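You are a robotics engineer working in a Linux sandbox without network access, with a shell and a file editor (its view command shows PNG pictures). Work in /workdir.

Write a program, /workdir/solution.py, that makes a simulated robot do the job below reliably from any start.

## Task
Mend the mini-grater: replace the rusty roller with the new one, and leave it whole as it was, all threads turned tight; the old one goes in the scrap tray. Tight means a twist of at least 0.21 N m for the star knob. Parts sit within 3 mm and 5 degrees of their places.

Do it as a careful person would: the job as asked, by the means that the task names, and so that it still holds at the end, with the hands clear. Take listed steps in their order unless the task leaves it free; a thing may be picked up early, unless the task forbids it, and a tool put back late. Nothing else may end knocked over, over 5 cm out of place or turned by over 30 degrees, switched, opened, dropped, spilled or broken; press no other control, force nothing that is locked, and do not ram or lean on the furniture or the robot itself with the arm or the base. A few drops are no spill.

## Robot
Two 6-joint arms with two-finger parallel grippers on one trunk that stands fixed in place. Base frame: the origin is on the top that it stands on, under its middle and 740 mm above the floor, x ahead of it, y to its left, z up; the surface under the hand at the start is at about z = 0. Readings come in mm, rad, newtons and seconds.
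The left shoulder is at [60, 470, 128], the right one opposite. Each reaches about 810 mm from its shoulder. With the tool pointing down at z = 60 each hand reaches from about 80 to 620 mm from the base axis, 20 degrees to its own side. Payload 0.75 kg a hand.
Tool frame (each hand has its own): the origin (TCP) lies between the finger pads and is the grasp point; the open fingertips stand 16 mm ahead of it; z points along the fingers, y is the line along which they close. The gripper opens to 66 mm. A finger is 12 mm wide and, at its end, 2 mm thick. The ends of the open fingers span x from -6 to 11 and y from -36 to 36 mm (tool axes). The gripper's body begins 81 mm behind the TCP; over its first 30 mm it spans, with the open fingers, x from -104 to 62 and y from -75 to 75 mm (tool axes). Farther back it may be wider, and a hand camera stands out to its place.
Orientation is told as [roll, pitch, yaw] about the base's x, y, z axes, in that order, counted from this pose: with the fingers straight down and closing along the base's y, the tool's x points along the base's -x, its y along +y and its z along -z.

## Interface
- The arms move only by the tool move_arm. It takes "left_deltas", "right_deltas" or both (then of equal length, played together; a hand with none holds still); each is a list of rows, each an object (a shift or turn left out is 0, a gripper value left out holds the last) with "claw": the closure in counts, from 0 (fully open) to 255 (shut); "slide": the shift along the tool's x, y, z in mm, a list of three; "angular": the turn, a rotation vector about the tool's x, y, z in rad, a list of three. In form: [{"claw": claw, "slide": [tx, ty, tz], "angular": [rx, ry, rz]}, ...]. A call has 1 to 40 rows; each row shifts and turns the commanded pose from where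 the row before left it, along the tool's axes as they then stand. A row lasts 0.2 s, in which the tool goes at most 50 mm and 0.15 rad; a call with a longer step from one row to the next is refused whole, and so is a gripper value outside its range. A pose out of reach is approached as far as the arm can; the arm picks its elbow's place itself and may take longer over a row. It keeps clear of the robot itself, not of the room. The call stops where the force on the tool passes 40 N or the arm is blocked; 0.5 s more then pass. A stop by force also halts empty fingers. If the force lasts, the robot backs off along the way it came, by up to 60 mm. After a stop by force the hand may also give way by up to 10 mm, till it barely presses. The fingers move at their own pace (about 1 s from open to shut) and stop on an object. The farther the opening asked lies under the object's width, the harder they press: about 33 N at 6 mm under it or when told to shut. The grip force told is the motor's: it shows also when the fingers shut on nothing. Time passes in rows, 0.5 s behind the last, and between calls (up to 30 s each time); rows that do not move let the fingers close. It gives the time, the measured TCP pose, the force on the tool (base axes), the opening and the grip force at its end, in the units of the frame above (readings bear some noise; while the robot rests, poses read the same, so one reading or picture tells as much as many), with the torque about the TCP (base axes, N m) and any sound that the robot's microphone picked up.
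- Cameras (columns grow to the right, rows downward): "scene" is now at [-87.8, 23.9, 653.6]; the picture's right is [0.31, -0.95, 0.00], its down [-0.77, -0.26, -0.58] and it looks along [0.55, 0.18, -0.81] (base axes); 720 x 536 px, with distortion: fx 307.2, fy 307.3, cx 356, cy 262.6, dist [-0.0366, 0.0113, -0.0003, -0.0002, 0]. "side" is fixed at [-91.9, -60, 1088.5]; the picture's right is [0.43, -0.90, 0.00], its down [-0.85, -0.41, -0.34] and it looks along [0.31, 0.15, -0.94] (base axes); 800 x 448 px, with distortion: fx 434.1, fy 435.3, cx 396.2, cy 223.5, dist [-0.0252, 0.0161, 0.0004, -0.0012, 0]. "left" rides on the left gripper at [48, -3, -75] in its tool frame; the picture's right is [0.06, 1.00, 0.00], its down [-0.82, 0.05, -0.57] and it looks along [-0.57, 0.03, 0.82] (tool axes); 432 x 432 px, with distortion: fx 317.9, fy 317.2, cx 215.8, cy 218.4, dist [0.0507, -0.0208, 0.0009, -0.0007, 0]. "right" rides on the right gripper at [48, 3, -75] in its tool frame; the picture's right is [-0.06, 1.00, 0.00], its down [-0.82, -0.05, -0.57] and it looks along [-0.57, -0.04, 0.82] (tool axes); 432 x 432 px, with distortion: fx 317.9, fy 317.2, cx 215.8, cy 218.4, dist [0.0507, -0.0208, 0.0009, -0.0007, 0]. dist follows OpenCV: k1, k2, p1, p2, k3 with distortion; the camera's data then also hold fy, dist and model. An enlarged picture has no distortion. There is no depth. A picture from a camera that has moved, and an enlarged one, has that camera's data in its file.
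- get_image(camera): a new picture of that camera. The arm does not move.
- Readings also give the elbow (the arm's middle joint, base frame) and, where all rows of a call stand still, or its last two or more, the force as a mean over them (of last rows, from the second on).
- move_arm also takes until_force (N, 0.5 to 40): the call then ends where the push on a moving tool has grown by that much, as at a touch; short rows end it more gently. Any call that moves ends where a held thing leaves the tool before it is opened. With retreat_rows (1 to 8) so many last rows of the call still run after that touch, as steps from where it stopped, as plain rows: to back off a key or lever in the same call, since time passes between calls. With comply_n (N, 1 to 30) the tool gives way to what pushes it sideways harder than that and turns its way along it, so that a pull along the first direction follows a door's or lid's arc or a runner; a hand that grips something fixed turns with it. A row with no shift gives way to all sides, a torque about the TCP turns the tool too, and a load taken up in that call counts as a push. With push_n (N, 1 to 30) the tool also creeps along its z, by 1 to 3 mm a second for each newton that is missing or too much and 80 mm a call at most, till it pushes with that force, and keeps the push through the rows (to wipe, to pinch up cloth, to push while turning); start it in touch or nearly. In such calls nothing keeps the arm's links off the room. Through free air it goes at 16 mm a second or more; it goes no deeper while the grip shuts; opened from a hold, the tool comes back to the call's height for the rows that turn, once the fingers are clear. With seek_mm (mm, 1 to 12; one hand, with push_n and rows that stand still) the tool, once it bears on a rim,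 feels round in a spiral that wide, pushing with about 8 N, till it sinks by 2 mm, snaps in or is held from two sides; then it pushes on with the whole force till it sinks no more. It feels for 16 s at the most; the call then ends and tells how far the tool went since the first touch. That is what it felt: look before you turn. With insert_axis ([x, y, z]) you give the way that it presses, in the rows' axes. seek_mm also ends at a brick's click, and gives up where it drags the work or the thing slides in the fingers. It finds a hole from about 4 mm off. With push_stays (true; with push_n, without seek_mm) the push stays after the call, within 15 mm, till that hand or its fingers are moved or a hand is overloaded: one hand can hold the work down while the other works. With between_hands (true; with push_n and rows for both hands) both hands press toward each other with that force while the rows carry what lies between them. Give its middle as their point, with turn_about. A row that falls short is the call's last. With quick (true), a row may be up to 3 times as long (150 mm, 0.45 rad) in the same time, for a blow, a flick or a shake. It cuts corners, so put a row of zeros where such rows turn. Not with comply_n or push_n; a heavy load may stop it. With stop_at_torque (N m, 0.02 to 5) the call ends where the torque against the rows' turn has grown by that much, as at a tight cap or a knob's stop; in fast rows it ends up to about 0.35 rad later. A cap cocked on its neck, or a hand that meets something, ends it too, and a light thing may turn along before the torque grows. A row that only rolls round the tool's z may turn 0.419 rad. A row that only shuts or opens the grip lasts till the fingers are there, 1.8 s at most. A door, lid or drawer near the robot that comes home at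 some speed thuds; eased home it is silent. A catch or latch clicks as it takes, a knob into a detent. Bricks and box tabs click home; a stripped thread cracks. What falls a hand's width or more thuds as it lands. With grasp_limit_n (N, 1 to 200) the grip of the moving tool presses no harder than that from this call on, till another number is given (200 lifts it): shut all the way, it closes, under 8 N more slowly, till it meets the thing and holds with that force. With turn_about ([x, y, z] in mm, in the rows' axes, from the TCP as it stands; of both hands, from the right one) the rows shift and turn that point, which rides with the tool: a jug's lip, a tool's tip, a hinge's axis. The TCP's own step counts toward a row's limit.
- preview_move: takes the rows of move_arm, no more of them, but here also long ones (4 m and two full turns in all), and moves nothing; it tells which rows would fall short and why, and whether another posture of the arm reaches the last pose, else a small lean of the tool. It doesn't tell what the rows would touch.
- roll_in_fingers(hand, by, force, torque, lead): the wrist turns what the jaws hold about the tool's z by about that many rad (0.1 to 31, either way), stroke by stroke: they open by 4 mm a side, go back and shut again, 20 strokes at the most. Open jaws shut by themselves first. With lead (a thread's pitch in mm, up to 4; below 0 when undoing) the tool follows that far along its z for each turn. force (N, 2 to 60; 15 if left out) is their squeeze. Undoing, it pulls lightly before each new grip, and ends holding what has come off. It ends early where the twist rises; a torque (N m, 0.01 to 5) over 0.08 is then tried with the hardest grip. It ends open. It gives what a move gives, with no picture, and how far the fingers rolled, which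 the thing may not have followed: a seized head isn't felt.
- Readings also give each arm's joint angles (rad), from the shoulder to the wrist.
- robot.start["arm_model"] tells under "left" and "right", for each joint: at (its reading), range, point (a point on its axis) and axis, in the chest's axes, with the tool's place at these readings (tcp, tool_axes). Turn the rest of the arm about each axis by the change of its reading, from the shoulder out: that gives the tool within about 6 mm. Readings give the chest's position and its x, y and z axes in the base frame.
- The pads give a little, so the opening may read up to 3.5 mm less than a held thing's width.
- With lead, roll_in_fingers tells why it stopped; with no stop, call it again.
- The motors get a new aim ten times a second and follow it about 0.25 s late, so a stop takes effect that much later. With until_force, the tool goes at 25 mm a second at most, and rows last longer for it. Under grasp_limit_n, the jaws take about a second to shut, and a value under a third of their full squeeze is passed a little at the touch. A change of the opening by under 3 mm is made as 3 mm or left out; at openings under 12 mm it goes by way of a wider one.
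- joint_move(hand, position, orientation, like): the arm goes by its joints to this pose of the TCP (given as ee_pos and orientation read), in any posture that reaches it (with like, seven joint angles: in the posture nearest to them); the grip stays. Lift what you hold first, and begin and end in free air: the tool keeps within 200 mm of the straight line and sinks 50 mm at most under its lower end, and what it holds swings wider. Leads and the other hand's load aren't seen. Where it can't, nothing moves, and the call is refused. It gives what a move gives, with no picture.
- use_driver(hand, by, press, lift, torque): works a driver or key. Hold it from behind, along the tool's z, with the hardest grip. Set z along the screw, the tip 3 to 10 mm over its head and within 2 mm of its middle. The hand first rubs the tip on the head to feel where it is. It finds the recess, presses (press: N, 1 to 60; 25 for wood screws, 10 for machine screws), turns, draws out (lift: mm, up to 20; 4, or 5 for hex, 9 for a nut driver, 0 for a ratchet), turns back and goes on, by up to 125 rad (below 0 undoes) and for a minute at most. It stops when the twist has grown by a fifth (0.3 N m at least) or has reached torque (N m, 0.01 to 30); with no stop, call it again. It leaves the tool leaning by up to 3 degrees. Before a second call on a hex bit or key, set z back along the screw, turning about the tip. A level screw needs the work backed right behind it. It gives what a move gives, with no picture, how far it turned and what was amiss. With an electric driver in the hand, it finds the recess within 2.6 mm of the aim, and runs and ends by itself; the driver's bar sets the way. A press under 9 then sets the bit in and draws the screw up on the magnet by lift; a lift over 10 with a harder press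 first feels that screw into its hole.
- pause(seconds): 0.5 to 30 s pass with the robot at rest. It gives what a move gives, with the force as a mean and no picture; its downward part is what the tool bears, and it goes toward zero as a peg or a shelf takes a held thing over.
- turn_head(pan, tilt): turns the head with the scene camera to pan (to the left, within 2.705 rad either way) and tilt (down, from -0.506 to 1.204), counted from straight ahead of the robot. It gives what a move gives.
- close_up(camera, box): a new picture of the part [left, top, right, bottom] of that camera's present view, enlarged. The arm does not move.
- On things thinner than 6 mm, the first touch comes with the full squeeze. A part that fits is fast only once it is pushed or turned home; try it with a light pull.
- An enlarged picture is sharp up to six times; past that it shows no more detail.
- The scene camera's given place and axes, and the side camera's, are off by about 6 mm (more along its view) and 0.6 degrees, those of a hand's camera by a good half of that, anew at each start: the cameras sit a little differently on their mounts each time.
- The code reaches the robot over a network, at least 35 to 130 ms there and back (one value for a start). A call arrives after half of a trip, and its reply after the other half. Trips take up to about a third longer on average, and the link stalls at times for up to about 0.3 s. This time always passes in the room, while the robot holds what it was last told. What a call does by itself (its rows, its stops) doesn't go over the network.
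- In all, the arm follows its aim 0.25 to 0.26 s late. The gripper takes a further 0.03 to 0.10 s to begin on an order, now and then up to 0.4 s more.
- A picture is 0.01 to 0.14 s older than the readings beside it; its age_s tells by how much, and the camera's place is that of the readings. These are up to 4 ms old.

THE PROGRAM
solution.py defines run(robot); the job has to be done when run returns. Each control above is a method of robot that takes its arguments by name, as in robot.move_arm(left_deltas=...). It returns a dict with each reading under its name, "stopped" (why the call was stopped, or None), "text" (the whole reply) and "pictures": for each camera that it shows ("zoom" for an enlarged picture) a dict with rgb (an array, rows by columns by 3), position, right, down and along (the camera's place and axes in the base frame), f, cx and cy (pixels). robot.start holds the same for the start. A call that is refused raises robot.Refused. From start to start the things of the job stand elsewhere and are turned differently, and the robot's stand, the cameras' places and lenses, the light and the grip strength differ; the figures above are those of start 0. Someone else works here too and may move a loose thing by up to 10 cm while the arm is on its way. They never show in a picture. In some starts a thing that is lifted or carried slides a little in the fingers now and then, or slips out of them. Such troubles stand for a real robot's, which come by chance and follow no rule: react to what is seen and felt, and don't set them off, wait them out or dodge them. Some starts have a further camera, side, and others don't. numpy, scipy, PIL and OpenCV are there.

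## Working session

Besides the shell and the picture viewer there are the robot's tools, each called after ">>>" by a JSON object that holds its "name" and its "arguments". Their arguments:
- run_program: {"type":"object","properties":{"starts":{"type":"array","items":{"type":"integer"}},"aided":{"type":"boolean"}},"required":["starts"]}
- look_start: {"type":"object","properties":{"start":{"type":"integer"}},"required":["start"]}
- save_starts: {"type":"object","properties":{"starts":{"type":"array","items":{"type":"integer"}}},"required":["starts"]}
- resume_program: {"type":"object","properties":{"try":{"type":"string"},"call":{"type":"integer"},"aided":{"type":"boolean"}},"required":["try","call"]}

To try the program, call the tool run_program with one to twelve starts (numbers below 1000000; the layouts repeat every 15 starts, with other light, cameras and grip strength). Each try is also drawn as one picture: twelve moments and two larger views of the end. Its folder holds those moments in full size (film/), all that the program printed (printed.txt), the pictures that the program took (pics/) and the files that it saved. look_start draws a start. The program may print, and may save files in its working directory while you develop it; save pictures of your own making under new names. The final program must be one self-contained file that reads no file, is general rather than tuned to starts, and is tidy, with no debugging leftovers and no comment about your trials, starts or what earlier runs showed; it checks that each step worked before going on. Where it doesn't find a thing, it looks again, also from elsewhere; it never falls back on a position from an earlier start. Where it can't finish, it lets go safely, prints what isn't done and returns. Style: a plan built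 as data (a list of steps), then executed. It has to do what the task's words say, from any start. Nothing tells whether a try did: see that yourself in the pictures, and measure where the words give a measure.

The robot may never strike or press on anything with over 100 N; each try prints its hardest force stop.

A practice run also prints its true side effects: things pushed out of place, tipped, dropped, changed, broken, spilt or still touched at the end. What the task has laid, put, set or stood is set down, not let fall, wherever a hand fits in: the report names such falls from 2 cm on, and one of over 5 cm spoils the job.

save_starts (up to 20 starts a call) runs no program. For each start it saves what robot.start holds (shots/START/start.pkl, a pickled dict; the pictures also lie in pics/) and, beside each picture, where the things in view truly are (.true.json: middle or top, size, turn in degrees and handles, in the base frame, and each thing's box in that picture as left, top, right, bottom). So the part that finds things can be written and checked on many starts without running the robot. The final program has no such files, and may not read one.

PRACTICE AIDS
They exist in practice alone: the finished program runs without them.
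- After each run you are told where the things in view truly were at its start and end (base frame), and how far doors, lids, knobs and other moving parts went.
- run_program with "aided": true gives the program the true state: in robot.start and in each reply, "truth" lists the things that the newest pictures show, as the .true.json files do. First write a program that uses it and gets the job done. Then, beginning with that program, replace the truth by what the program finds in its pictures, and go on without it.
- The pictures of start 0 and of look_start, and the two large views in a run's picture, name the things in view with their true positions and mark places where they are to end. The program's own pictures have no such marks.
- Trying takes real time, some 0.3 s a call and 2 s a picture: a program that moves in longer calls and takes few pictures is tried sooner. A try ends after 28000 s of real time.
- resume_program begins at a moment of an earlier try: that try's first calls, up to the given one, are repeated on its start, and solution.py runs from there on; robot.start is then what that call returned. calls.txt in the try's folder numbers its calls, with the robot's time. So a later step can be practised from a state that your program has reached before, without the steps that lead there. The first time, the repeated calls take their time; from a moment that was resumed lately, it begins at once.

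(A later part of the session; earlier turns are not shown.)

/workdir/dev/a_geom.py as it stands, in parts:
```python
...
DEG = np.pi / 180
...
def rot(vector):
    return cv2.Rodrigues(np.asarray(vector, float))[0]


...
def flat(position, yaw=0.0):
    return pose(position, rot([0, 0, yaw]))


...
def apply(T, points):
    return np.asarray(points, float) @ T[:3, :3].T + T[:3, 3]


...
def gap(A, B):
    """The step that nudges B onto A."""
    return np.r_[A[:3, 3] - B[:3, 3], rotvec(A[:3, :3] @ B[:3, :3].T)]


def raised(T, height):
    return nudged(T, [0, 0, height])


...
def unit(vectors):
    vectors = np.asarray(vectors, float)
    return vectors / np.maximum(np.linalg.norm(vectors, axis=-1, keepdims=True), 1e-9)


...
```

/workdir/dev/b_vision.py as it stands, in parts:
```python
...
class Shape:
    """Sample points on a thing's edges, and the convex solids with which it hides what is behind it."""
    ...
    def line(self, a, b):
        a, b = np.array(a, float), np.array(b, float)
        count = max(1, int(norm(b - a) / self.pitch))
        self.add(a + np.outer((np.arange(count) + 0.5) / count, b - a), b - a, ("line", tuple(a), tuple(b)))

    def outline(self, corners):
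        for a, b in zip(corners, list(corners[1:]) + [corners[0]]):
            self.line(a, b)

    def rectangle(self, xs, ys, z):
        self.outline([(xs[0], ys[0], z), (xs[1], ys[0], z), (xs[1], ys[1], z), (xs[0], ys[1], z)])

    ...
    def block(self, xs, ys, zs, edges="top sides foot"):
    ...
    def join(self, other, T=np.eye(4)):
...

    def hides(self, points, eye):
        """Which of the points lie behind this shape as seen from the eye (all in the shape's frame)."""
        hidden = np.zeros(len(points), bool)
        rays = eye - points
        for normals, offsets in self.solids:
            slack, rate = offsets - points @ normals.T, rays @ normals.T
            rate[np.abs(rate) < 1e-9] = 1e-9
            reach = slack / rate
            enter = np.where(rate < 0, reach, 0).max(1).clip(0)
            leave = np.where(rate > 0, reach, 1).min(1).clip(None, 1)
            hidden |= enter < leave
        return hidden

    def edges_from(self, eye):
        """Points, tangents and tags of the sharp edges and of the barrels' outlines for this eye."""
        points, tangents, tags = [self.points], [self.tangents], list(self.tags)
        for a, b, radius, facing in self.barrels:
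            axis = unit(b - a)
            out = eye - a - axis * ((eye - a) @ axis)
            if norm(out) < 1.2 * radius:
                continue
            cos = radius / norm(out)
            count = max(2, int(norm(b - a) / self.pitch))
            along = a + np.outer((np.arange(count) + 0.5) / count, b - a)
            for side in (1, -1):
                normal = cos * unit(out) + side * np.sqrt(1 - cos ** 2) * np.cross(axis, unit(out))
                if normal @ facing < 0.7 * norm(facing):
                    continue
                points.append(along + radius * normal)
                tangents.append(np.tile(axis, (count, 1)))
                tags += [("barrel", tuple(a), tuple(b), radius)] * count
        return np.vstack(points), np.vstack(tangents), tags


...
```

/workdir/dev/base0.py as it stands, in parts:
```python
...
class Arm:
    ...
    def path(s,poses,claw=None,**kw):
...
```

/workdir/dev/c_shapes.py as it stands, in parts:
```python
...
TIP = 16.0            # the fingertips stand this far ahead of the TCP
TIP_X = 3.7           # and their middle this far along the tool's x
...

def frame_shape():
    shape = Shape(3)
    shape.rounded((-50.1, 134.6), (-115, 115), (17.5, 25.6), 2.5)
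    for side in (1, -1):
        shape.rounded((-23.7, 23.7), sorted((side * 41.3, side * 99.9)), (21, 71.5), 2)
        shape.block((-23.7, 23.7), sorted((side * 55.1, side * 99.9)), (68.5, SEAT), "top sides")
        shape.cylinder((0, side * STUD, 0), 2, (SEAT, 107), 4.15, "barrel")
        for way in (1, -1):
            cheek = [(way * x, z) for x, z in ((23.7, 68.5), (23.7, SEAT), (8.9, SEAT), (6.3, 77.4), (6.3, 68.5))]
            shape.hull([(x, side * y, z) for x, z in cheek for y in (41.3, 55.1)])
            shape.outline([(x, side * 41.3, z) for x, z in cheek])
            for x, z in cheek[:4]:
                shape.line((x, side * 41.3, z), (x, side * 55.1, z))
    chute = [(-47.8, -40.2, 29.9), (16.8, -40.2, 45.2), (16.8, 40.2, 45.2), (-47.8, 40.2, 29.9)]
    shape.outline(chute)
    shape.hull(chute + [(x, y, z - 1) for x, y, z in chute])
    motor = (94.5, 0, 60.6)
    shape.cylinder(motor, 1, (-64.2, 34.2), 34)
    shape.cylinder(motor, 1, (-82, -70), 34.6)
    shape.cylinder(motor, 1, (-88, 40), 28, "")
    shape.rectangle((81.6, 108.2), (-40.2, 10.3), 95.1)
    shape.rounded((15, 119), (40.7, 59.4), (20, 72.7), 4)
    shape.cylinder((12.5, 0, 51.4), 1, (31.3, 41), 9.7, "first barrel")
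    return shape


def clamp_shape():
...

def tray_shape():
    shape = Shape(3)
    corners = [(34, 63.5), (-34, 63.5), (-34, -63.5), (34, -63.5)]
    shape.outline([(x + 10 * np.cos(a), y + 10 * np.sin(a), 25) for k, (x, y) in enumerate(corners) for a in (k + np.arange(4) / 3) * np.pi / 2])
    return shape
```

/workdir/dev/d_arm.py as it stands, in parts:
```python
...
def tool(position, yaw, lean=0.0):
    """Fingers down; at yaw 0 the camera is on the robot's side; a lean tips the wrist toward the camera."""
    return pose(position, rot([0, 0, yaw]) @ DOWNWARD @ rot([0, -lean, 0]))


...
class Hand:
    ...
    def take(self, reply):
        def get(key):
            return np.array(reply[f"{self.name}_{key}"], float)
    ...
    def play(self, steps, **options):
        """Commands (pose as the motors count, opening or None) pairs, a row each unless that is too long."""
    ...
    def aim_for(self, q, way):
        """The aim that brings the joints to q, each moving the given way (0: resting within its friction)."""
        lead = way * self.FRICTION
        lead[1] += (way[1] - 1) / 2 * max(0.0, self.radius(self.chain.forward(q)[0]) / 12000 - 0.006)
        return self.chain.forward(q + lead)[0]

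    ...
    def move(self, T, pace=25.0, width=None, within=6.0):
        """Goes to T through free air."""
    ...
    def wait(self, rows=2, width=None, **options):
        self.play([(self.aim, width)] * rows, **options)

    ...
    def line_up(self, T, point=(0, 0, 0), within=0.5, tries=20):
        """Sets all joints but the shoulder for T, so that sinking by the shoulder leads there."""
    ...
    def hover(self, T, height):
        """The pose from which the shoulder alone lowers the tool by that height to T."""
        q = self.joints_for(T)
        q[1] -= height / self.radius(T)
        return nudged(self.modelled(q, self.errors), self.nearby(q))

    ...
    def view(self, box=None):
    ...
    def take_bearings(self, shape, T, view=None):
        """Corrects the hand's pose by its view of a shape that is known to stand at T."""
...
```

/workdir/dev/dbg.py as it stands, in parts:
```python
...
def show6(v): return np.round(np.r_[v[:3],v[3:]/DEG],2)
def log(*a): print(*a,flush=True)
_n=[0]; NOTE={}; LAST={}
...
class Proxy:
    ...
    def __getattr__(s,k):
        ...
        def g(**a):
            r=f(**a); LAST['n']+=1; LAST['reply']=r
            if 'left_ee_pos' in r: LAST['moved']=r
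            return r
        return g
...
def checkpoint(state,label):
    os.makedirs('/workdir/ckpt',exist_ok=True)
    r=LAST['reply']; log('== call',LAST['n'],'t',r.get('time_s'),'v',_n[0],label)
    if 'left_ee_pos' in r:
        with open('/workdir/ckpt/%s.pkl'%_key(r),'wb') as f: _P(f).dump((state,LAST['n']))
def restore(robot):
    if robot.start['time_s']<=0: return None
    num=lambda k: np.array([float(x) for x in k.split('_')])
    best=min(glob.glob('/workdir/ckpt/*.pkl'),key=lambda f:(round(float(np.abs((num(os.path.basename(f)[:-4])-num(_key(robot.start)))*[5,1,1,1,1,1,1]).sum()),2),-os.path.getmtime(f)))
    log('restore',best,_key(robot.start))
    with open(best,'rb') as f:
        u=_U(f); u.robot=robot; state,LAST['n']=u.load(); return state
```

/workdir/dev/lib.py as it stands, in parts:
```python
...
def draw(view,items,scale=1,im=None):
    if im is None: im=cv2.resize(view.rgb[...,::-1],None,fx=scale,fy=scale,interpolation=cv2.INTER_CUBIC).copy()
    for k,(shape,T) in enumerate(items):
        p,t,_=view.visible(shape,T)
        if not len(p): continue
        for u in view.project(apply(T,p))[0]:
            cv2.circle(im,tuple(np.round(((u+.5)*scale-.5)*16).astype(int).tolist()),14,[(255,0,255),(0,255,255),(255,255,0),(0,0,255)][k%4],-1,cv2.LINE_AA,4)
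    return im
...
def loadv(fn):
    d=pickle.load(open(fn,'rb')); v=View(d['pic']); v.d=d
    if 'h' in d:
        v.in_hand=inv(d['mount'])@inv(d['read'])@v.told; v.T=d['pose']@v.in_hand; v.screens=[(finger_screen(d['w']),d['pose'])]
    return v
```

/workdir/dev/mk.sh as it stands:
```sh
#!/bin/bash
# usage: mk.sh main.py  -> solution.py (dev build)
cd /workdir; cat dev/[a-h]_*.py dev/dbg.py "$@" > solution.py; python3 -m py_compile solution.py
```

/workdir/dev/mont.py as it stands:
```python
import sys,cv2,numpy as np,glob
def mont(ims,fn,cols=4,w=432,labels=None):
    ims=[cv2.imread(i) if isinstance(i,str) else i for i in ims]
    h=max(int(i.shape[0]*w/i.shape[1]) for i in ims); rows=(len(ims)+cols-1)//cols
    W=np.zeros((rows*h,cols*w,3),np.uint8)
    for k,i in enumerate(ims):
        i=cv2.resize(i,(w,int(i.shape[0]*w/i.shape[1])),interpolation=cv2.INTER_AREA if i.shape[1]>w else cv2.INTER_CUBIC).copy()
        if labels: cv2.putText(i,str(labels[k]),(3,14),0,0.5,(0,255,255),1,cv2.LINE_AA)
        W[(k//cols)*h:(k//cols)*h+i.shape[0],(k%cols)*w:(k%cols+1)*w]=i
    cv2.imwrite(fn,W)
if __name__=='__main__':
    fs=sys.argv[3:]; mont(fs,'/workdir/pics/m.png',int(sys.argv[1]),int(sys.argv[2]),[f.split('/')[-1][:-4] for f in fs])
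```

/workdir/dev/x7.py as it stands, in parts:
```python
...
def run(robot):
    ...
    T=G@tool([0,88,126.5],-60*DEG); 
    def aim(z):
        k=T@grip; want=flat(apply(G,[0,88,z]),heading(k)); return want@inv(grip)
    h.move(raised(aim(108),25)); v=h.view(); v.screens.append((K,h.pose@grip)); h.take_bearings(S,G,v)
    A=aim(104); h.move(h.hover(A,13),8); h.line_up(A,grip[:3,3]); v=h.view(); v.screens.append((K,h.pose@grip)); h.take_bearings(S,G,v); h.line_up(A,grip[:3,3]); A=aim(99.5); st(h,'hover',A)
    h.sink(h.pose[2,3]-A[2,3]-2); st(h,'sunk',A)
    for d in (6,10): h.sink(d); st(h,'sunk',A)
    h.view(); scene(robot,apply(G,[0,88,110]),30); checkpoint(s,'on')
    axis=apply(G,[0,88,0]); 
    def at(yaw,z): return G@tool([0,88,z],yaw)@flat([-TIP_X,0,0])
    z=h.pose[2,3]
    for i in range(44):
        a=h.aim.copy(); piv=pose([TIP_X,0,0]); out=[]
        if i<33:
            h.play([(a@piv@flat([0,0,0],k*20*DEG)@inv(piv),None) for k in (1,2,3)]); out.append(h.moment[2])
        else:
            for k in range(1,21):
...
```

>>> {"name": "resume_program", "arguments": {"try": "016_start0", "call": 446, "aided": true}}

```text
start 0: the program ran to its end; ended at 1173 s after 417 calls; force stops 0; side effects: none; picture: runs/028_start0/film.png
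truly, at the start (base frame, mm): new roller middle [204.0, -208.0, 33.0], turned -163.0 degrees; red bearing clamp middle [265.0, 20.0, 86.0], turned -90.0 degrees; steel hopper middle [265.0, 20.0, 128.0], turned -90.0 degrees; star knob middle [265.0, 108.0, 104.0], turned -90.0 degrees; star knob middle [265.0, -68.0, 104.0], turned -90.0 degrees; rusty roller middle [266.0, 20.0, 74.0], turned -90.0 degrees; scrap tray top [245.0, 290.0, 16.0], turned -90.0 degrees; green grater frame middle [307.0, 20.0, 60.0], turned -90.0 degrees; roller rest middle [265.0, -230.0, 29.0], turned -90.0 degrees; beige work board middle [335.0, 20.0, 6.0], turned -90.0 degrees; scrap tray middle [245.0, 290.0, 25.0], turned -90.0 degrees
truly, at the end (base frame, mm): new roller middle [204.0, -209.0, 33.0], turned -162.0 degrees; red bearing clamp middle [266.0, 19.0, 86.0], turned -90.0 degrees; steel hopper middle [395.0, 320.0, 50.0], turned -90.0 degrees; star knob middle [266.0, 107.0, 102.0], turned -116.0 degrees; star knob middle [347.0, -127.0, 23.0], turned -20.0 degrees; rusty roller middle [266.0, 19.0, 74.0], turned -90.0 degrees; scrap tray top [245.0, 289.0, 16.0], turned -90.0 degrees; green grater frame middle [308.0, 19.0, 60.0], turned -90.0 degrees; beige work board middle [335.0, 19.0, 6.0], turned -90.0 degrees; scrap tray middle [245.0, 289.0, 25.0], turned -90.0 degrees; roller rest middle [267.0, -230.0, 29.0], turned -90.0 degrees; grater leaflet middle [635.0, 260.0, 133.0], turned -90.0 degrees
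(np.float64(0.08), np.float64(-0.8)), (np.float64(0.09), np.float64(-1.1))]
41 [265.39 104.99 115.84] 31.8 [-3.1  6.2  1.8] [(np.float64(0.04), np.float64(-0.8)), (np.float64(0.09), np.float64(-0.7)), (np.float64(0.07), np.float64(-0.6)), (np.float64(0.09), np.float64(-0.6)), (np.float64(0.12), np.float64(-0.7)), (np.float64(0.08), np.float64(-0.6)), (np.float64(0.13), np.float64(-1.0)), (np.float64(0.08), np.float64(-0.8)), (np.float64(0.08), np.float64(-0.9)), (np.float64(0.09), np.float64(-1.0)), (np.float64(0.11), np.float64(-0.7)), (np.float64(0.1), np.float64(-1.0)), (np.float64(0.08), np.float64(-0.8)), (np.float64(0.07), np.float64(-1.0)), (np.float64(0.07), np.float64(-0.8)), (np.float64(0.11), np.float64(-0.9)), (np.float64(0.12), np.float64(-0.9)), (np.float64(0.11), np.float64(-0.9)), (np.float64(0.1), np.float64(-0.8)), (np.float64(0.11), np.float64(-1.0))]
42 [264.88 104.71 120.27] 31.8 [  7.2 -10.5   0.4] [(np.float64(0.08), np.float64(-0.6)), (np.float64(0.06), np.float64(-0.8)), (np.float64(0.05), np.float64(-0.6)), (np.float64(0.09), np.float64(-0.8)), (np.float64(0.05), np.float64(-0.6)), (np.float64(0.02), np.float64(-0.7)), (np.float64(0.09), np.float64(-0.8)), (np.float64(0.07), np.float64(-0.5)), (np.float64(0.06), np.float64(-0.6)), (np.float64(0.06), np.float64(-0.8)), (np.float64(0.06), np.float64(-0.8)), (np.float64(0.06), np.float64(-0.5)), (np.float64(0.08), np.float64(-0.8)), (np.float64(0.1), np.float64(-0.6)), (np.float64(0.08), np.float64(-0.9)), (np.float64(0.12), np.float64(-0.7)), (np.float64(0.09), np.float64(-0.7)), (np.float64(0.05), np.float64(-0.7)), (np.float64(0.08), np.float64(-0.9)), (np.float64(0.04), np.float64(-0.6))]
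43 [264.98 104.09 116.25] 31.8 [-2.1  0.4  5.2] [(np.float64(0.04), np.float64(-0.7)), (np.float64(0.04), np.float64(-0.6)), (np.float64(0.05), np.float64(-0.5)), (np.float64(0.1), np.float64(-0.7)), (np.float64(0.03), np.float64(-0.6)), (np.float64(0.05), np.float64(-0.5)), (np.float64(0.04), np.float64(-0.6)), (np.float64(0.1), np.float64(-0.9)), (np.float64(0.03), np.float64(-0.5)), (np.float64(0.05), np.float64(-0.7)), (np.float64(0.06), np.float64(-0.8)), (np.float64(0.05), np.float64(-0.4)), (np.float64(0.05), np.float64(-0.6)), (np.float64(0.0), np.float64(-0.8)), (np.float64(0.08), np.float64(-0.8)), (np.float64(0.05), np.float64(-0.9)), (np.float64(0.04), np.float64(-0.8)), (np.float64(0.08), np.float64(-0.7)), (np.float64(0.04), np.float64(-0.6)), (np.float64(0.07), np.float64(-0.4))]
```

```bash
cd /workdir; cut -c1-170 runs/028_start0/printed.txt | sed 's/np.float64//g' | head -34; python3 dev/mont.py 4 400 runs/028_start0/v*.jpg
```

```text
restore /workdir/ckpt/688.6_299.1_332.1_278.3_298.5_-334.7_278.3.pkl 688.6_299.1_332.2_278.3_298.5_-334.6_278.5
0.8963273222648442 [ 0.18 -1.21 -1.51  0.32  0.19 12.54]
at [-1.58 -1.11  0.07 -0.08  0.48 -0.08] w 48.0 F [ 0.6 -0.7  5.8] M [ 0.36  0.21 -0.01]
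grip [-0.98 -1.12 -0.41 -0.2   0.28 -0.08] w 31.8 F [ 5.2 -7.3 10.3] M [ 0.47  0.26 -0.01]
0.8437598504110253 [  1.3   -0.03  -2.7    1.19   1.04 119.92]
   bearings left [269.34 104.68 156.97] 0.65 547 [ 0.54 -0.45  0.51 -0.04  0.01  0.05]
   lined up in 7 [ 0.02  0.42  0.    0.01 -0.1 ]
   bearings left [267.22 103.98 141.8 ] 0.66 493 [-0.12 -0.06 -0.37  0.03  0.04 -0.08]
   lined up in 1 [-0.01 -0.29 -0.14  0.17  0.08]
hover [-0.17  0.41 16.91 -1.34 -1.01 -0.08] w 31.8 F [ 5.7 -9.3  4.2] M [0.02 0.12 0.03]
sunk [-0.06 -0.43  1.79  0.32 -0.09 -0.08] w 31.9 F [-2.   4.2  1.3] M [ 0.14  0.18 -0.02]
sunk [-0.06 -0.43  1.79  0.32 -0.09 -0.08] w 31.8 F [-7.8 14.9  6.8] M [-0.37 -0.07 -0.01]
sunk [-0.06 -0.53  1.69  0.57 -0.06  0.03] w 31.8 F [-8.4 17.9 10.4] M [-0.44 -0.03 -0.05]
== call 473 t None v 6 on
0 [263.47 103.83 125.46] 31.8 [-3.1  6.9 19.7] [(0.1)]
1 [264.07 104.61 123.53] 31.8 [-0.3  0.2  6.1] [(0.14)]
2 [264.07 104.82 126.84] 31.8 [  6.6 -12.1   0.2] [(0.06)]
6 [264.38 105.01 122.83] 31.7 [ 2.4 -5.4  8.7] [(0.06)]
12 [264.48 105.11 123.54] 31.3 [ 0.4 -1.2 -0.5] [(0.04)]
18 [264.58 104.71 121.54] 31.0 [-3.   5.6  2.4] [(0.08)]
24 [264.18 104.12 121.55] 31.3 [ 4.9 -9.4  8.8] [(0.03)]
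30 [264.78 104.61 120.45] 31.6 [ 5.  -8.9 12.9] [(0.04)]
33 [265.19 105.   117.74] 31.7 [ 5.6 -7.4 13. ] [((0.01), (-0.5)), ((0.04), (-0.7)), ((0.05), (-0.5)), (np.flo
34 [264.58 105.22 120.96] 31.7 [ 3.4 -2.6 -3. ] [((0.05), (-0.7)), ((0.09), (-0.9)), ((0.08), (-0.7)), (np.flo
35 [265.09 104.8  117.74] 31.8 [ 2.1 -5.4 10.1] [((0.03), (-0.4)), ((0.0), (-0.4)), ((0.08), (-0.6)), (np.floa
36 [264.98 105.41 120.46] 31.8 [ 4.4 -5.2  0.1] [((0.08), (-0.6)), ((0.09), (-0.9)), ((0.15), (-0.9)), (np.flo
37 [264.99 104.2  117.85] 31.8 [-2.4  6.3  2.6] [((0.06), (-0.6)), ((0.07), (-0.9)), ((0.08), (-0.8)), (np.flo
38 [264.88 105.01 120.06] 31.8 [  9.9 -16.1   0.6] [((0.05), (-0.6)), ((0.02), (-0.8)), ((0.09), (-0.9)), (np.
39 [264.98 104.3  117.15] 31.8 [-2.9  5.6  2.8] [((0.03), (-0.9)), ((0.04), (-0.7)), ((0.07), (-0.6)), (np.flo
40 [265.28 105.21 119.96] 31.8 [  8.1 -11.3   0.7] [((0.08), (-0.8)), ((0.07), (-0.9)), ((0.09), (-0.8)), (np.
41 [265.39 104.99 115.84] 31.8 [-3.1  6.2  1.8] [((0.04), (-0.8)), ((0.09), (-0.7)), ((0.07), (-0.6)), (np.flo
42 [264.88 104.71 120.27] 31.8 [  7.2 -10.5   0.4] [((0.08), (-0.6)), ((0.06), (-0.8)), ((0.05), (-0.6)), (np.
43 [264.98 104.09 116.25] 31.8 [-2.1  0.4  5.2] [((0.04), (-0.7)), ((0.04), (-0.6)), ((0.05), (-0.5)), (np.flo
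```

View /workdir/pics/m.png

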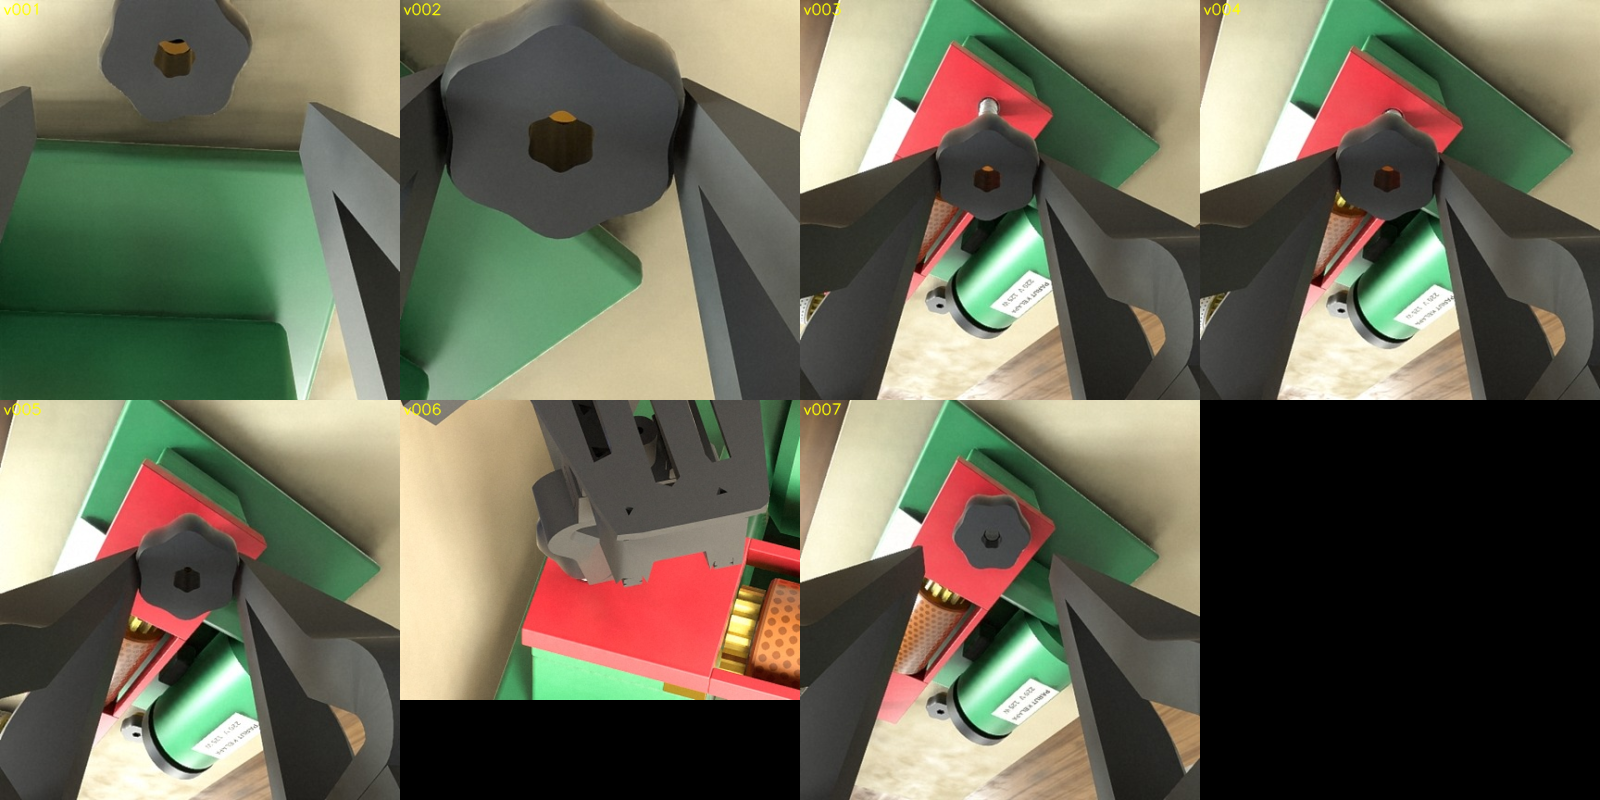

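```bash
cd /workdir; cat > dev/x8.py <<'E'
def run(robot):
    robot=Proxy(robot); s=restore(robot); G,H=s['G'],s['H']; h=H['left']; h.take(robot.start)
    S=frame_shape().join(clamp_shape(),flat([0,0,81]))
    T=G@tool([0,88,119],-60*DEG); e5=np.eye(6)[5]
    h.wait(1,0); h.play([(h.aim_for(h.q+e5*k*.35,e5),None) for k in (1,2,3)]); h.wait(1,44)
    h.move(raised(T,20)); h.take_bearings(S,G); h.move(h.hover(T,3),6); h.line_up(T); q=h.q.copy(); log(show6(gap(h.pose,T)))
    for i in range(60):
        h.wait(1,0); out=[]
        if i<41:
            h.play([(h.aim_for(q+e5*k*20*DEG,e5),None) for k in (1,2,3)]); out=[h.moment[2]]
        else:
            for k in range(1,21):
                h.play([(h.aim_for(q+e5*k*3*DEG,e5),None)]); out.append('%.2f/%.1f'%(h.moment[2],(q[5]+k*3*DEG-h.q[5])/DEG))
                if abs(h.moment[2])>0.8: break
        if i%6==0 or i>=41: log(i,show6(gap(h.pose,T))[:3],h.width,h.force,*out[-1 if abs(h.moment[2])<.25 else 0:])
        if i==40: checkpoint(s,'near')
        if abs(h.moment[2])>0.25: break
        h.play([(h.aim,44)]+[(h.aim_for(q+e5*k*20*DEG,-e5),None) for k in (2,1,0)])
    log(h.text[-300:])
    h.wait(2,44); h.move(raised(h.pose,40)); h.view()
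E
dev/mk.sh dev/x8.py;  grep -n "" runs/028_start0/calls.txt | sed -n '468,476p' | cut -c1-150; ls -t ckpt | head -2
```

```text
468:468 714.1 s move_arm
469:469 715.1 s move_arm
470:470 716.5 s move_arm
471:471 716.6 s close_up
472:472 716.8 s get_image
473:473 717.0 s close_up
474:474 718.2 s move_arm
475:475 720.1 s move_arm
476:476 722.5 s move_arm
1184.7_296.7_335.2_281.4_290.8_-335.8_278.2.pkl
954.0_299.0_336.3_282.1_295.0_-332.2_275.9.pkl
```

```bash
cd /workdir; python3 - <<'E'
s=open('dev/dbg.py').read()
s=s.replace("            if 'left_ee_pos' in r: LAST['moved']=r\n","            if 'left_ee_pos' in r: LAST['moved']=r; LAST['m']=LAST['n']\n")
s=s.replace("r=LAST['reply']; log('== call',LAST['n'],'t',r.get('time_s'),'v',_n[0],label)","r=LAST.get('moved',{}); log('== call',LAST.get('m'),'t',r.get('time_s'),'v',_n[0],label)").replace("dump((state,LAST['n']))","dump((state,LAST['m']))")
open('dev/dbg.py','w').write(s)
a=open('dev/x7.py').read(); b=open('dev/x8.py').read()
a=a[:a.index("    axis=apply(G")]; b=b[b.index("    S=frame_shape"):]
open('dev/x8.py','w').write(a+b)
E
dev/mk.sh dev/x8.py
```

```text
(no output)
```

>>> {"name": "resume_program", "arguments": {"try": "016_start0", "call": 446, "aided": true}}

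```text
start 0: the program ran to its end; ended at 1383 s after 573 calls; force stops 0; side effects: none; picture: runs/029_start0/film.png
truly, at the start (base frame, mm): new roller middle [204.0, -208.0, 33.0], turned -163.0 degrees; red bearing clamp middle [265.0, 20.0, 86.0], turned -90.0 degrees; steel hopper middle [265.0, 20.0, 128.0], turned -90.0 degrees; star knob middle [265.0, 108.0, 104.0], turned -90.0 degrees; star knob middle [265.0, -68.0, 104.0], turned -90.0 degrees; rusty roller middle [266.0, 20.0, 74.0], turned -90.0 degrees; scrap tray top [245.0, 290.0, 16.0], turned -90.0 degrees; green grater frame middle [307.0, 20.0, 60.0], turned -90.0 degrees; roller rest middle [265.0, -230.0, 29.0], turned -90.0 degrees; beige work board middle [335.0, 20.0, 6.0], turned -90.0 degrees; scrap tray middle [245.0, 290.0, 25.0], turned -90.0 degrees
truly, at the end (base frame, mm): new roller middle [203.0, -208.0, 33.0], turned -162.0 degrees; red bearing clamp middle [264.0, 19.0, 86.0], turned -90.0 degrees; steel hopper middle [394.0, 321.0, 50.0], turned -90.0 degrees; star knob middle [264.0, 106.0, 111.0], turned -46.0 degrees; star knob middle [346.0, -127.0, 23.0], turned -20.0 degrees; rusty roller middle [265.0, 20.0, 74.0], turned -89.0 degrees; scrap tray top [244.0, 290.0, 16.0], turned -90.0 degrees; green grater frame middle [307.0, 19.0, 60.0], turned -89.0 degrees; beige work board middle [335.0, 19.0, 6.0], turned -90.0 degrees; scrap tray middle [244.0, 290.0, 25.0], turned -90.0 degrees; roller rest middle [268.0, -230.0, 29.0], turned -90.0 degrees; grater leaflet middle [635.0, 260.0, 133.0], turned -90.0 degrees
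0.64 -0.05 -0.01  0.12]
   lined up in 1 [ 0.28 -0.01 -0.01 -0.16  0.13]
   bearings left [266.96 104.68 141.62] 0.67 485 [-0.11 -0.33 -0.52  0.08  0.04 -0.12]
   lined up in 0 [ 0.38  0.31 -0.02 -0.17  0.25]
hover [-0.43 -0.14 16.7  -1.43 -0.66 -0.25] w 31.8 F [  6.6 -10.    3.2] M [ 0.07 -0.03  0.01]
sunk [ 0.09 -0.59  1.47  0.26  0.2  -0.24] w 31.9 F [-1.5  4.9  0.8] M [ 0.24  0.2  -0.03]
sunk [ 0.09 -0.59  1.47  0.26  0.2  -0.24] w 31.8 F [-5.8 11.2  4.4] M [-0.4  -0.04  0.01]
sunk [ 0.09 -0.59  1.47  0.32  0.1  -0.24] w 31.8 F [-7.  16.2 10.1] M [-0.26 -0.24 -0.05]
== call 463 t 710.4 v 6 on
   bearings left [263.76 108.35 139.46] 0.81 708 [ 0.44  0.26 -0.42 -0.08  0.1   0.02]
   lined up in 3 [ 0.37  0.19  0.04 -0.07  0.04]
[-0.35 -0.23  3.83 -0.5  -0.19 -0.04]
0 [ 0.   -0.73  4.67] 31.8 [-2.3  4.9  0.3] -0.09
6 [ 0.4  -0.83  5.68] 31.8 [-3.5  5.1 -0.8] -0.09
12 [ 1.1  -0.93  6.88] 31.7 [ 3.7 -7.2  7.1] -0.08
18 [ 1.4  -1.03  7.28] 31.1 [ 0.6 -1.1  2.7] -0.01
24 [ 0.7  -0.83  7.38] 31.0 [-4.   5.1 -0.3] -0.08
30 [ 0.9  -1.13  7.08] 31.0 [-1.4  5.3  0. ] -0.04
36 [ 0.2  -1.22  7.28] 31.0 [-1.4  4.2  0.3] -0.07
== call 597 t 982.2 v 7 near
41 [ 0.4  -1.33  7.58] 31.0 [0.  1.5 3.3] -0.04/0.2
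42 [ 0.6  -1.23  7.48] 31.0 [-2.1  3.8  0.2] -0.04/0.6
43 [ 0.6  -1.22  7.09] 31.0 [ 1.9 -2.8  2.1] -0.06/0.7
44 [ 0.5  -1.32  6.89] 31.0 [ 4.7 -8.   6.2] -0.09/0.9
45 [ 0.41 -1.42  6.99] 31.0 [-0.4 -0.6  0.1] -0.08/0.7
46 [ 0.21 -1.32  6.29] 31.0 [-3.   4.3  0.7] -0.06/1.0
47 [ 0.11 -1.52  6.8 ] 31.0 [-1.1  1.   0.7] -0.07/1.1
48 [ 0.21 -1.62  7.  ] 31.0 [ 2.9 -4.9  4.1] -0.09/1.1
49 [ 0.11 -1.62  6.8 ] 31.0 [ 0.2 -0.6 -0.1] -0.09/1.2
50 [ 0.01 -1.41  6.5 ] 31.0 [ 1.7 -4.7  2.7] 0.03/0.9
51 [-0.09 -1.31  6.4 ] 31.0 [-3.1  4.9  0.8] -0.05/1.0
52 [ 0.41 -1.61  6.61] 31.0 [ 2.4 -1.1  0.4] -0.05/1.2
53 [ 0.31 -1.71  6.71] 31.0 [ 0.9 -1.4  0.2] -0.07/1.2
54 [ 0.22 -1.31  6.51] 31.0 [-0.1 -0.7  0.1] -0.04/1.6
55 [ 0.42 -1.21  6.31] 31.0 [ 1.9 -2.1  1.1] -0.01/1.4
56 [-0.28 -1.41  6.21] 31.0 [-1.2  1.2  0.6] -0.06/1.6
57 [ 0.22 -1.41  7.01] 31.0 [-3.  4.  0.] -0.01/1.8
58 [ 0.52 -1.51  6.92] 31.0 [-1.6  2.7 -0.1] -0.06/1.8
59 [ 0.42 -1.4   7.22] 31.0 [-0.3  2.2 -0.7] 0.00/1.5
.0
right_joint angles: [0.469, -0.26, 0.0, 1.672, 0.056, 1.761, -0.056]
right_elbow: [43.1, -478.9, 433.0]
left joints allow a turn about the tool's z of: [2.967, -2.967]
chest position: [0.1, -0.1, 128.0]
chest axes: [[1.0, 0.0, 0.0], [0.0, 1.0, 0.0], [0.0, 0.0, 1.0]]
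head pan, tilt: [0.319, 0.949]
```

```bash
cd /workdir; sed -i 's/e5=np.eye(6)\[5\]$/e5=-np.eye(6)[5]/; s/(q\[5\]+k\*3\*DEG-h.q\[5\])\/DEG/(-q[5]+k*3*DEG+h.q[5])\/DEG/; s/    log(h.text\[-300:\])//' dev/x8.py; sed -i 's/        h.play(\[(h.aim,44)\]+\[(h.aim_for(q+e5\*k\*20\*DEG,-e5),None) for k in (2,1,0)\])/        h.wait(1,44); h.steer([h.aim_for(q+e5*k*20*DEG,-e5) for k in (2,1,0)],q,trust=.3)/' dev/x8.py; dev/mk.sh dev/x8.py; tail -8 dev/x8.py
```

```text
                h.play([(h.aim_for(q+e5*k*3*DEG,e5),None)]); out.append('%.2f/%.1f'%(h.moment[2],(-q[5]+k*3*DEG+h.q[5])/DEG))
                if abs(h.moment[2])>0.8: break
        if i%6==0 or i>=41: log(i,show6(gap(h.pose,T))[:3],h.width,h.force,*out[-1 if abs(h.moment[2])<.25 else 0:])
        if i==40: checkpoint(s,'near')
        if abs(h.moment[2])>0.25: break
        h.wait(1,44); h.steer([h.aim_for(q+e5*k*20*DEG,-e5) for k in (2,1,0)],q,trust=.3)

    h.wait(2,44); h.move(raised(h.pose,40)); h.view()
```

>>> {"name": "resume_program", "arguments": {"try": "016_start0", "call": 446, "aided": true}}

```text
start 0: the program ran to its end; ended at 1229 s after 405 calls; force stops 0; side effects: none; picture: runs/030_start0/film.png
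truly, at the start (base frame, mm): new roller middle [204.0, -208.0, 33.0], turned -163.0 degrees; red bearing clamp middle [265.0, 20.0, 86.0], turned -90.0 degrees; steel hopper middle [265.0, 20.0, 128.0], turned -90.0 degrees; star knob middle [265.0, 108.0, 104.0], turned -90.0 degrees; star knob middle [265.0, -68.0, 104.0], turned -90.0 degrees; rusty roller middle [266.0, 20.0, 74.0], turned -90.0 degrees; scrap tray top [245.0, 290.0, 16.0], turned -90.0 degrees; green grater frame middle [307.0, 20.0, 60.0], turned -90.0 degrees; roller rest middle [265.0, -230.0, 29.0], turned -90.0 degrees; beige work board middle [335.0, 20.0, 6.0], turned -90.0 degrees; scrap tray middle [245.0, 290.0, 25.0], turned -90.0 degrees
truly, at the end (base frame, mm): new roller middle [203.0, -208.0, 33.0], turned -162.0 degrees; red bearing clamp middle [264.0, 21.0, 86.0], turned -90.0 degrees; steel hopper middle [394.0, 321.0, 50.0], turned -90.0 degrees; star knob middle [264.0, 109.0, 101.0], turned 170.0 degrees; star knob middle [346.0, -126.0, 23.0], turned -20.0 degrees; rusty roller middle [265.0, 21.0, 74.0], turned -90.0 degrees; scrap tray top [245.0, 290.0, 16.0], turned -90.0 degrees; green grater frame middle [307.0, 21.0, 60.0], turned -90.0 degrees; beige work board middle [335.0, 20.0, 6.0], turned -90.0 degrees; scrap tray middle [245.0, 290.0, 25.0], turned -90.0 degrees; roller rest middle [266.0, -229.0, 29.0], turned -90.0 degrees; grater leaflet middle [635.0, 260.0, 133.0], turned -90.0 degrees
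restore /workdir/ckpt/688.6_299.1_332.1_278.3_298.5_-334.7_278.3.pkl 688.6_299.1_332.2_278.3_298.5_-334.6_278.5
0.8963273222648442 [ 0.18 -1.21 -1.51  0.32  0.19 12.54]
at [-1.4  -0.82  0.88 -0.08 -0.08 -0.09] w 48.0 F [ 3.3 -1.5  6.4] M [0.22 0.34 0.03]
grip [-1.5  -0.51  0.38 -0.09 -0.07  0.26] w 31.8 F [-2.7  3.4  5.8] M [-0.11  0.03  0.04]
0.8436159847329455 [  0.3    0.11  -1.93   1.4    1.24 119.68]
   bearings left [269.45 105.28 158.57] 0.65 547 [ 0.36 -0.29  0.58 -0.01 -0.07  0.1 ]
   lined up in 2 [-0.05  0.36  0.21  0.08  0.08]
   bearings left [266.58 105.06 142.27] 0.69 518 [-0.04 -0.49 -0.58  0.04  0.05 -0.11]
   lined up in 1 [-0.   -0.16 -0.    0.04  0.19]
hover [-0.14  0.36 16.91 -1.47 -0.89 -0.19] w 31.8 F [ 0.1 -1.1 -3.2] M [-0.44 -0.09  0.03]
sunk [ 0.18 -0.08  3.09 -0.12 -0.03 -0.19] w 31.8 F [ 2.2 -1.6  6.7] M [ 0.27  0.24 -0.01]
sunk [ 0.28 -0.48  1.8  -0.07 -0.   -0.19] w 31.8 F [-3.2  6.6  5.9] M [-0.18 -0.36  0.04]
sunk [ 0.28 -0.48  1.8  -0.07 -0.   -0.19] w 31.8 F [-5.6 11.2  9.3] M [-0.23 -0.37  0.02]
== call 465 t 712.0 v 6 on
   bearings left [264.47 108.38 139.96] 0.82 710 [ 0.26  0.56 -0.22 -0.1   0.13 -0.07]
   lined up in 5 [-0.56  0.23  0.15  0.1  -0.1 ]
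[ 0.57 -0.24  0.93 -0.26 -0.16  0.1 ]
0 [ 0.44 -0.25  0.85] 31.8 [ 2.7 -3.5  0.2] 0.12
6 [ 0.44 -0.14  1.26] 31.8 [-3.6  7.4 -3.6] 0.15
12 [ 0.54 -0.15  1.05] 31.8 [ 3.7 -4.8  0.5] 0.13
18 [ 0.14 -0.04  1.55] 31.7 [-3.   4.6 -0.1] 0.11
24 [0.14 0.05 0.55] 31.4 [ 3.8 -6.3  1. ] 0.08
30 [ 0.24 -0.25  0.35] 31.0 [ 3.4 -5.3  0.1] 0.12
36 [ 0.14 -0.04  0.55] 31.0 [ 4.6 -6.5  3.4] 0.05
== call 641 t 1029.7 v 7 near
41 [0.03 0.05 0.45] 31.0 [ 5.6 -6.6  3.4] 0.11/0.9
42 [0.03 0.16 0.45] 31.0 [0.  1.3 0.4] 0.11/1.3
43 [0.03 0.06 0.55] 31.0 [-0.2 -2.7  0.9] 0.06/0.3
44 [-0.07 -0.04  0.65] 31.0 [-0.4  1.9 -0.1] 0.12/0.9
45 [-0.17 -0.14  0.75] 31.0 [-1.3  3.   0.1] 0.12/1.0
46 [-0.17 -0.24  0.85] 31.0 [-1.4  1.6  0.4] 0.10/0.8
47 [-0.37 -0.24  1.15] 31.0 [ 3.6 -6.9  2.9] 0.09/1.2
48 [-0.27 -0.04  1.15] 31.0 [-0.2  0.3  0.7] 0.15/0.9
49 [-0.47  0.16  1.14] 31.0 [-0.9  0.4  1.7] 0.13/1.0 0.05/0.7 0.07/0.6 0.13/1.1 0.08/0.6 0.11/0.9 0.01/0.4 0.14/0.8 0.09/0.8 0.07/0.8 0.13/1.1 0.17/1.2 0.11/0.7 0.21/1.0 0.22/1.2 0.28/1.5 0.29/1.6 0.38/1.8 0.40/2.1 0.48/2.5
```

```bash
cd /workdir; python3 - <<'E'
s=open('dev/b_vision.py').read()
old=s[s.index("    def hides(self, points, eye):"):s.index("    def edges_from(")]
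new='''    def entry(self, points, rays):
        """For rays from these points (all in the shape's frame): at what share of its length each meets a solid."""
        first = np.full(len(points), np.inf)
        for normals, offsets in self.solids:
            slack, rate = offsets - points @ normals.T, rays @ normals.T
            rate[np.abs(rate) < 1e-9] = 1e-9
            reach = slack / rate
            enter = np.where(rate < 0, reach, 0).max(1).clip(0)
            leave = np.where(rate > 0, reach, 1).min(1).clip(None, 1)
            first = np.where(enter < leave, np.minimum(first, enter), first)
        return first

    def hides(self, points, eye):
        return np.isfinite(self.entry(points, eye - points))

    def bulk(self):
        """Points that stand for the shape where it has to keep clear of others."""
        points = [self.points[::3]]
        for a, b, radius, _ in self.barrels:
            u = unit(np.cross(b - a, [0.6, 0, 0.8]))
            for angle in np.arange(8) * np.pi / 4:
                points.append(np.linspace(a, b, 8) + radius * rot(unit(b - a) * angle) @ u)
        return np.vstack(points)

'''
s=s.replace(old,new); open('dev/b_vision.py','w').write(s)
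s=open('dev/c_shapes.py').read()
s=s.replace('''def frame_shape():''','''def gripper_bulk(width):
    shape = Shape(2.5)
    for side in (1, -1):
        tip = [(x + TIP_X, side * (width / 2 + y), TIP) for x, y in ((5, 0), (5, 1.5), (-5, 1.5), (-5, 0))]
        root = [(x + TIP_X, side * (width / 2 + y), -55) for x, y in ((17, 6), (17, 37), (-31, 37), (-31, 7))]
        shape.outline(tip)
        for a, b in zip(tip, root):
            shape.line(a, b)
    shape.rectangle((31, 66), (-22, 22), -63)
    for y in (25, 50, 75):
        shape.rectangle((-104, 62), (-y, y), -81)
    return np.vstack([shape.bulk(), shape.points[np.isclose(shape.points[:, 2], TIP)]])


def frame_shape():''')
s=s[:s.index("def tray_shape():")]+'''def tray_shape():
    shape = Shape(3)
    corners = [(34, 63.5), (-34, 63.5), (-34, -63.5), (34, -63.5)]
    shape.outline([(x + 10 * np.cos(a), y + 10 * np.sin(a), 25) for k, (x, y) in enumerate(corners) for a in (k + np.arange(4) / 3) * np.pi / 2])
    for side in (1, -1):
        shape.block(sorted((side * 40, side * 44)), (-66, 66), (0, 24), "")
        shape.block((-36, 36), sorted((side * 69.5, side * 73.5)), (0, 24), "")
    return shape


def rest_shape():
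    shape = Shape(3)
    shape.block((-28, 28), (-60, 60), (0, 6))
    for x in (-10, 10):
        for y in (-45, 45):
            shape.block((x - 4, x + 4), (y - 4, y + 4), (6, 34), "top sides")
    return shape


def board_shape():
    shape = Shape(8)
    shape.rectangle((-170, 170), (-430, 430), 0)
    return shape
'''
open('dev/c_shapes.py','w').write(s)
E
ls runs/019_start0 | head -50 | tr '\n' ' '; python3 - <<'E'
import sys; sys.path.insert(0,'/workdir/dev')
from lib import *
for n in (6,33,35):
    try:
        v=loadv('/workdir/runs/019_start0/v%03d.pkl'%n); cv2.imwrite('/workdir/pics/t%d.png'%n,draw(v,[(rest_shape(),flat([265,-230,12]))]))
    except Exception as e: print(n,e)
E
python3 dev/mont.py 3 530 pics/t6.png pics/t33.png pics/t35.png
```

```text
calls.txt film film.png pics printed.txt solution.py v001.jpg v001.pkl v002.jpg v002.pkl v003.jpg v003.pkl v004.jpg v004.pkl v005.jpg v005.pkl v006.jpg v006.pkl v007.jpg v007.pkl v008.jpg v008.pkl v009.jpg v009.pkl v010.jpg v010.pkl v011.jpg v011.pkl v012.jpg v012.pkl v013.jpg v013.pkl v014.jpg v014.pkl v015.jpg v015.pkl v016.jpg v016.pkl v017.jpg v017.pkl v018.jpg v018.pkl v019.jpg v019.pkl v020.jpg v020.pkl v021.jpg v021.pkl v022.jpg v022.pkl 35 [Errno 2] No such file or directory: '/workdir/runs/019_start0/v035.pkl'[ WARN:0@0.023] global loadsave.cpp:275 findDecoder imread_('pics/t35.png'): can't open/read file: check file path/integrity
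Traceback (most recent call last):
  File "/workdir/dev/mont.py", line 12, in <module>
    fs=sys.argv[3:]; mont(fs,'/workdir/pics/m.png',int(sys.argv[1]),int(sys.argv[2]),[f.split('/')[-1][:-4] for f in fs])
                     ~~~~^^^^^^^^^^^^^^^^^^^^^^^^^^^^^^^^^^^^^^^^^^^^^^^^^^^^^^^^^^^^^^^^^^^^^^^^^^^^^^^^^^^^^^^^^^^^^^^^
  File "/workdir/dev/mont.py", line 4, in mont
    h=max(int(i.shape[0]*w/i.shape[1]) for i in ims); rows=(len(ims)+cols-1)//cols
  File "/workdir/dev/mont.py", line 4, in <genexpr>
    h=max(int(i.shape[0]*w/i.shape[1]) for i in ims); rows=(len(ims)+cols-1)//cols
              ^^^^^^^
AttributeError: 'NoneType' object has no attribute 'shape'
```

View /workdir/pics/m.png

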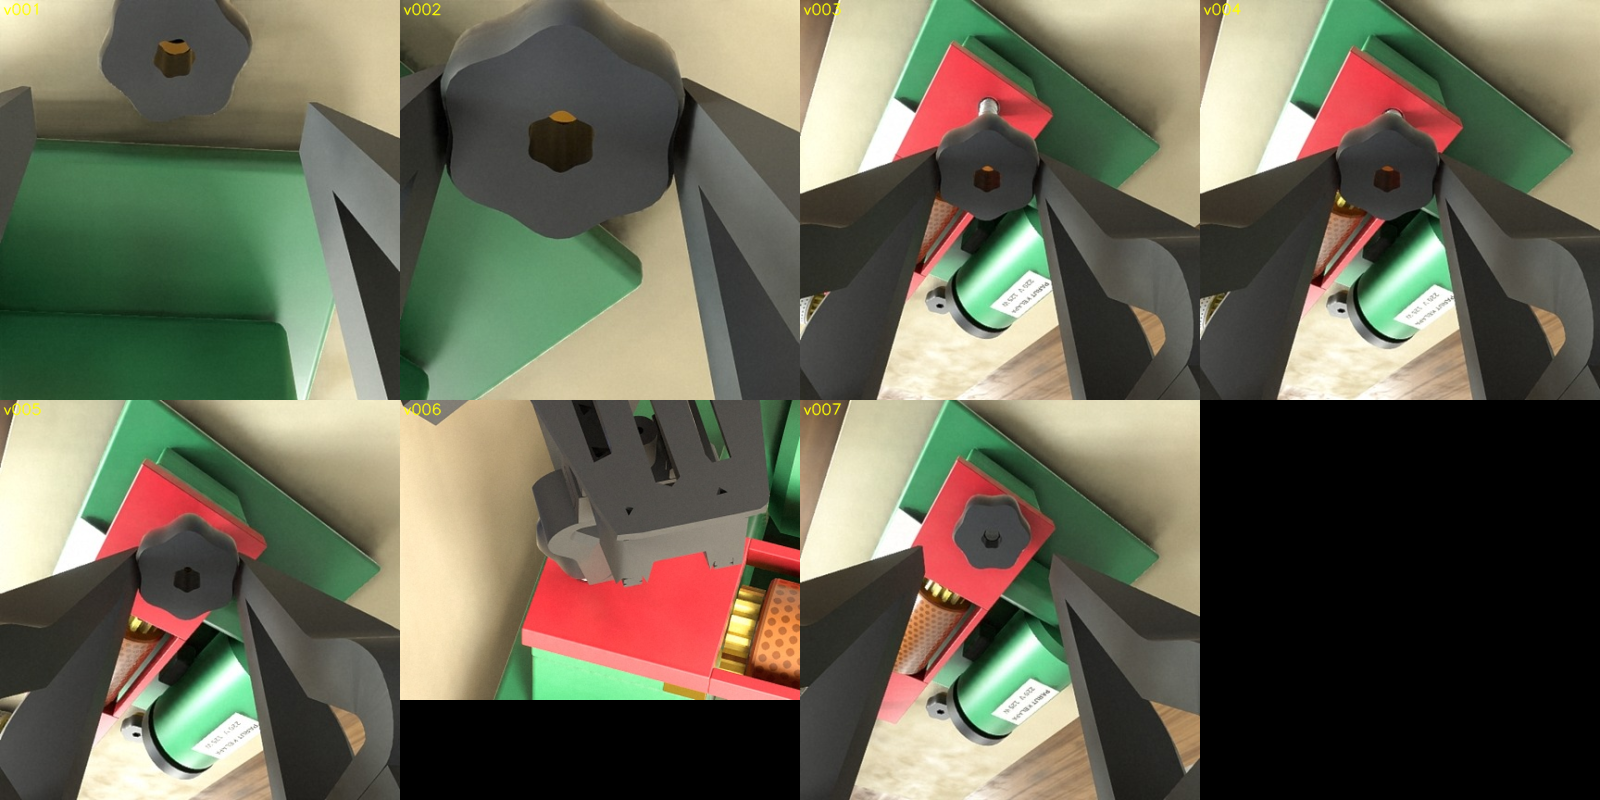

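```bash
cd /workdir; python3 - <<'E'
import sys; sys.path.insert(0,'/workdir/dev')
from lib import *
for k,n in enumerate((6,20,22)):
    v=loadv('/workdir/runs/019_start0/v%03d.pkl'%n); cv2.imwrite('/workdir/pics/t%d.png'%k,draw(v,[(rest_shape(),flat([265,-230,12]))]))
E
python3 dev/mont.py 3 480 pics/t0.png pics/t1.png pics/t2.png
```

```text
(no output)
```

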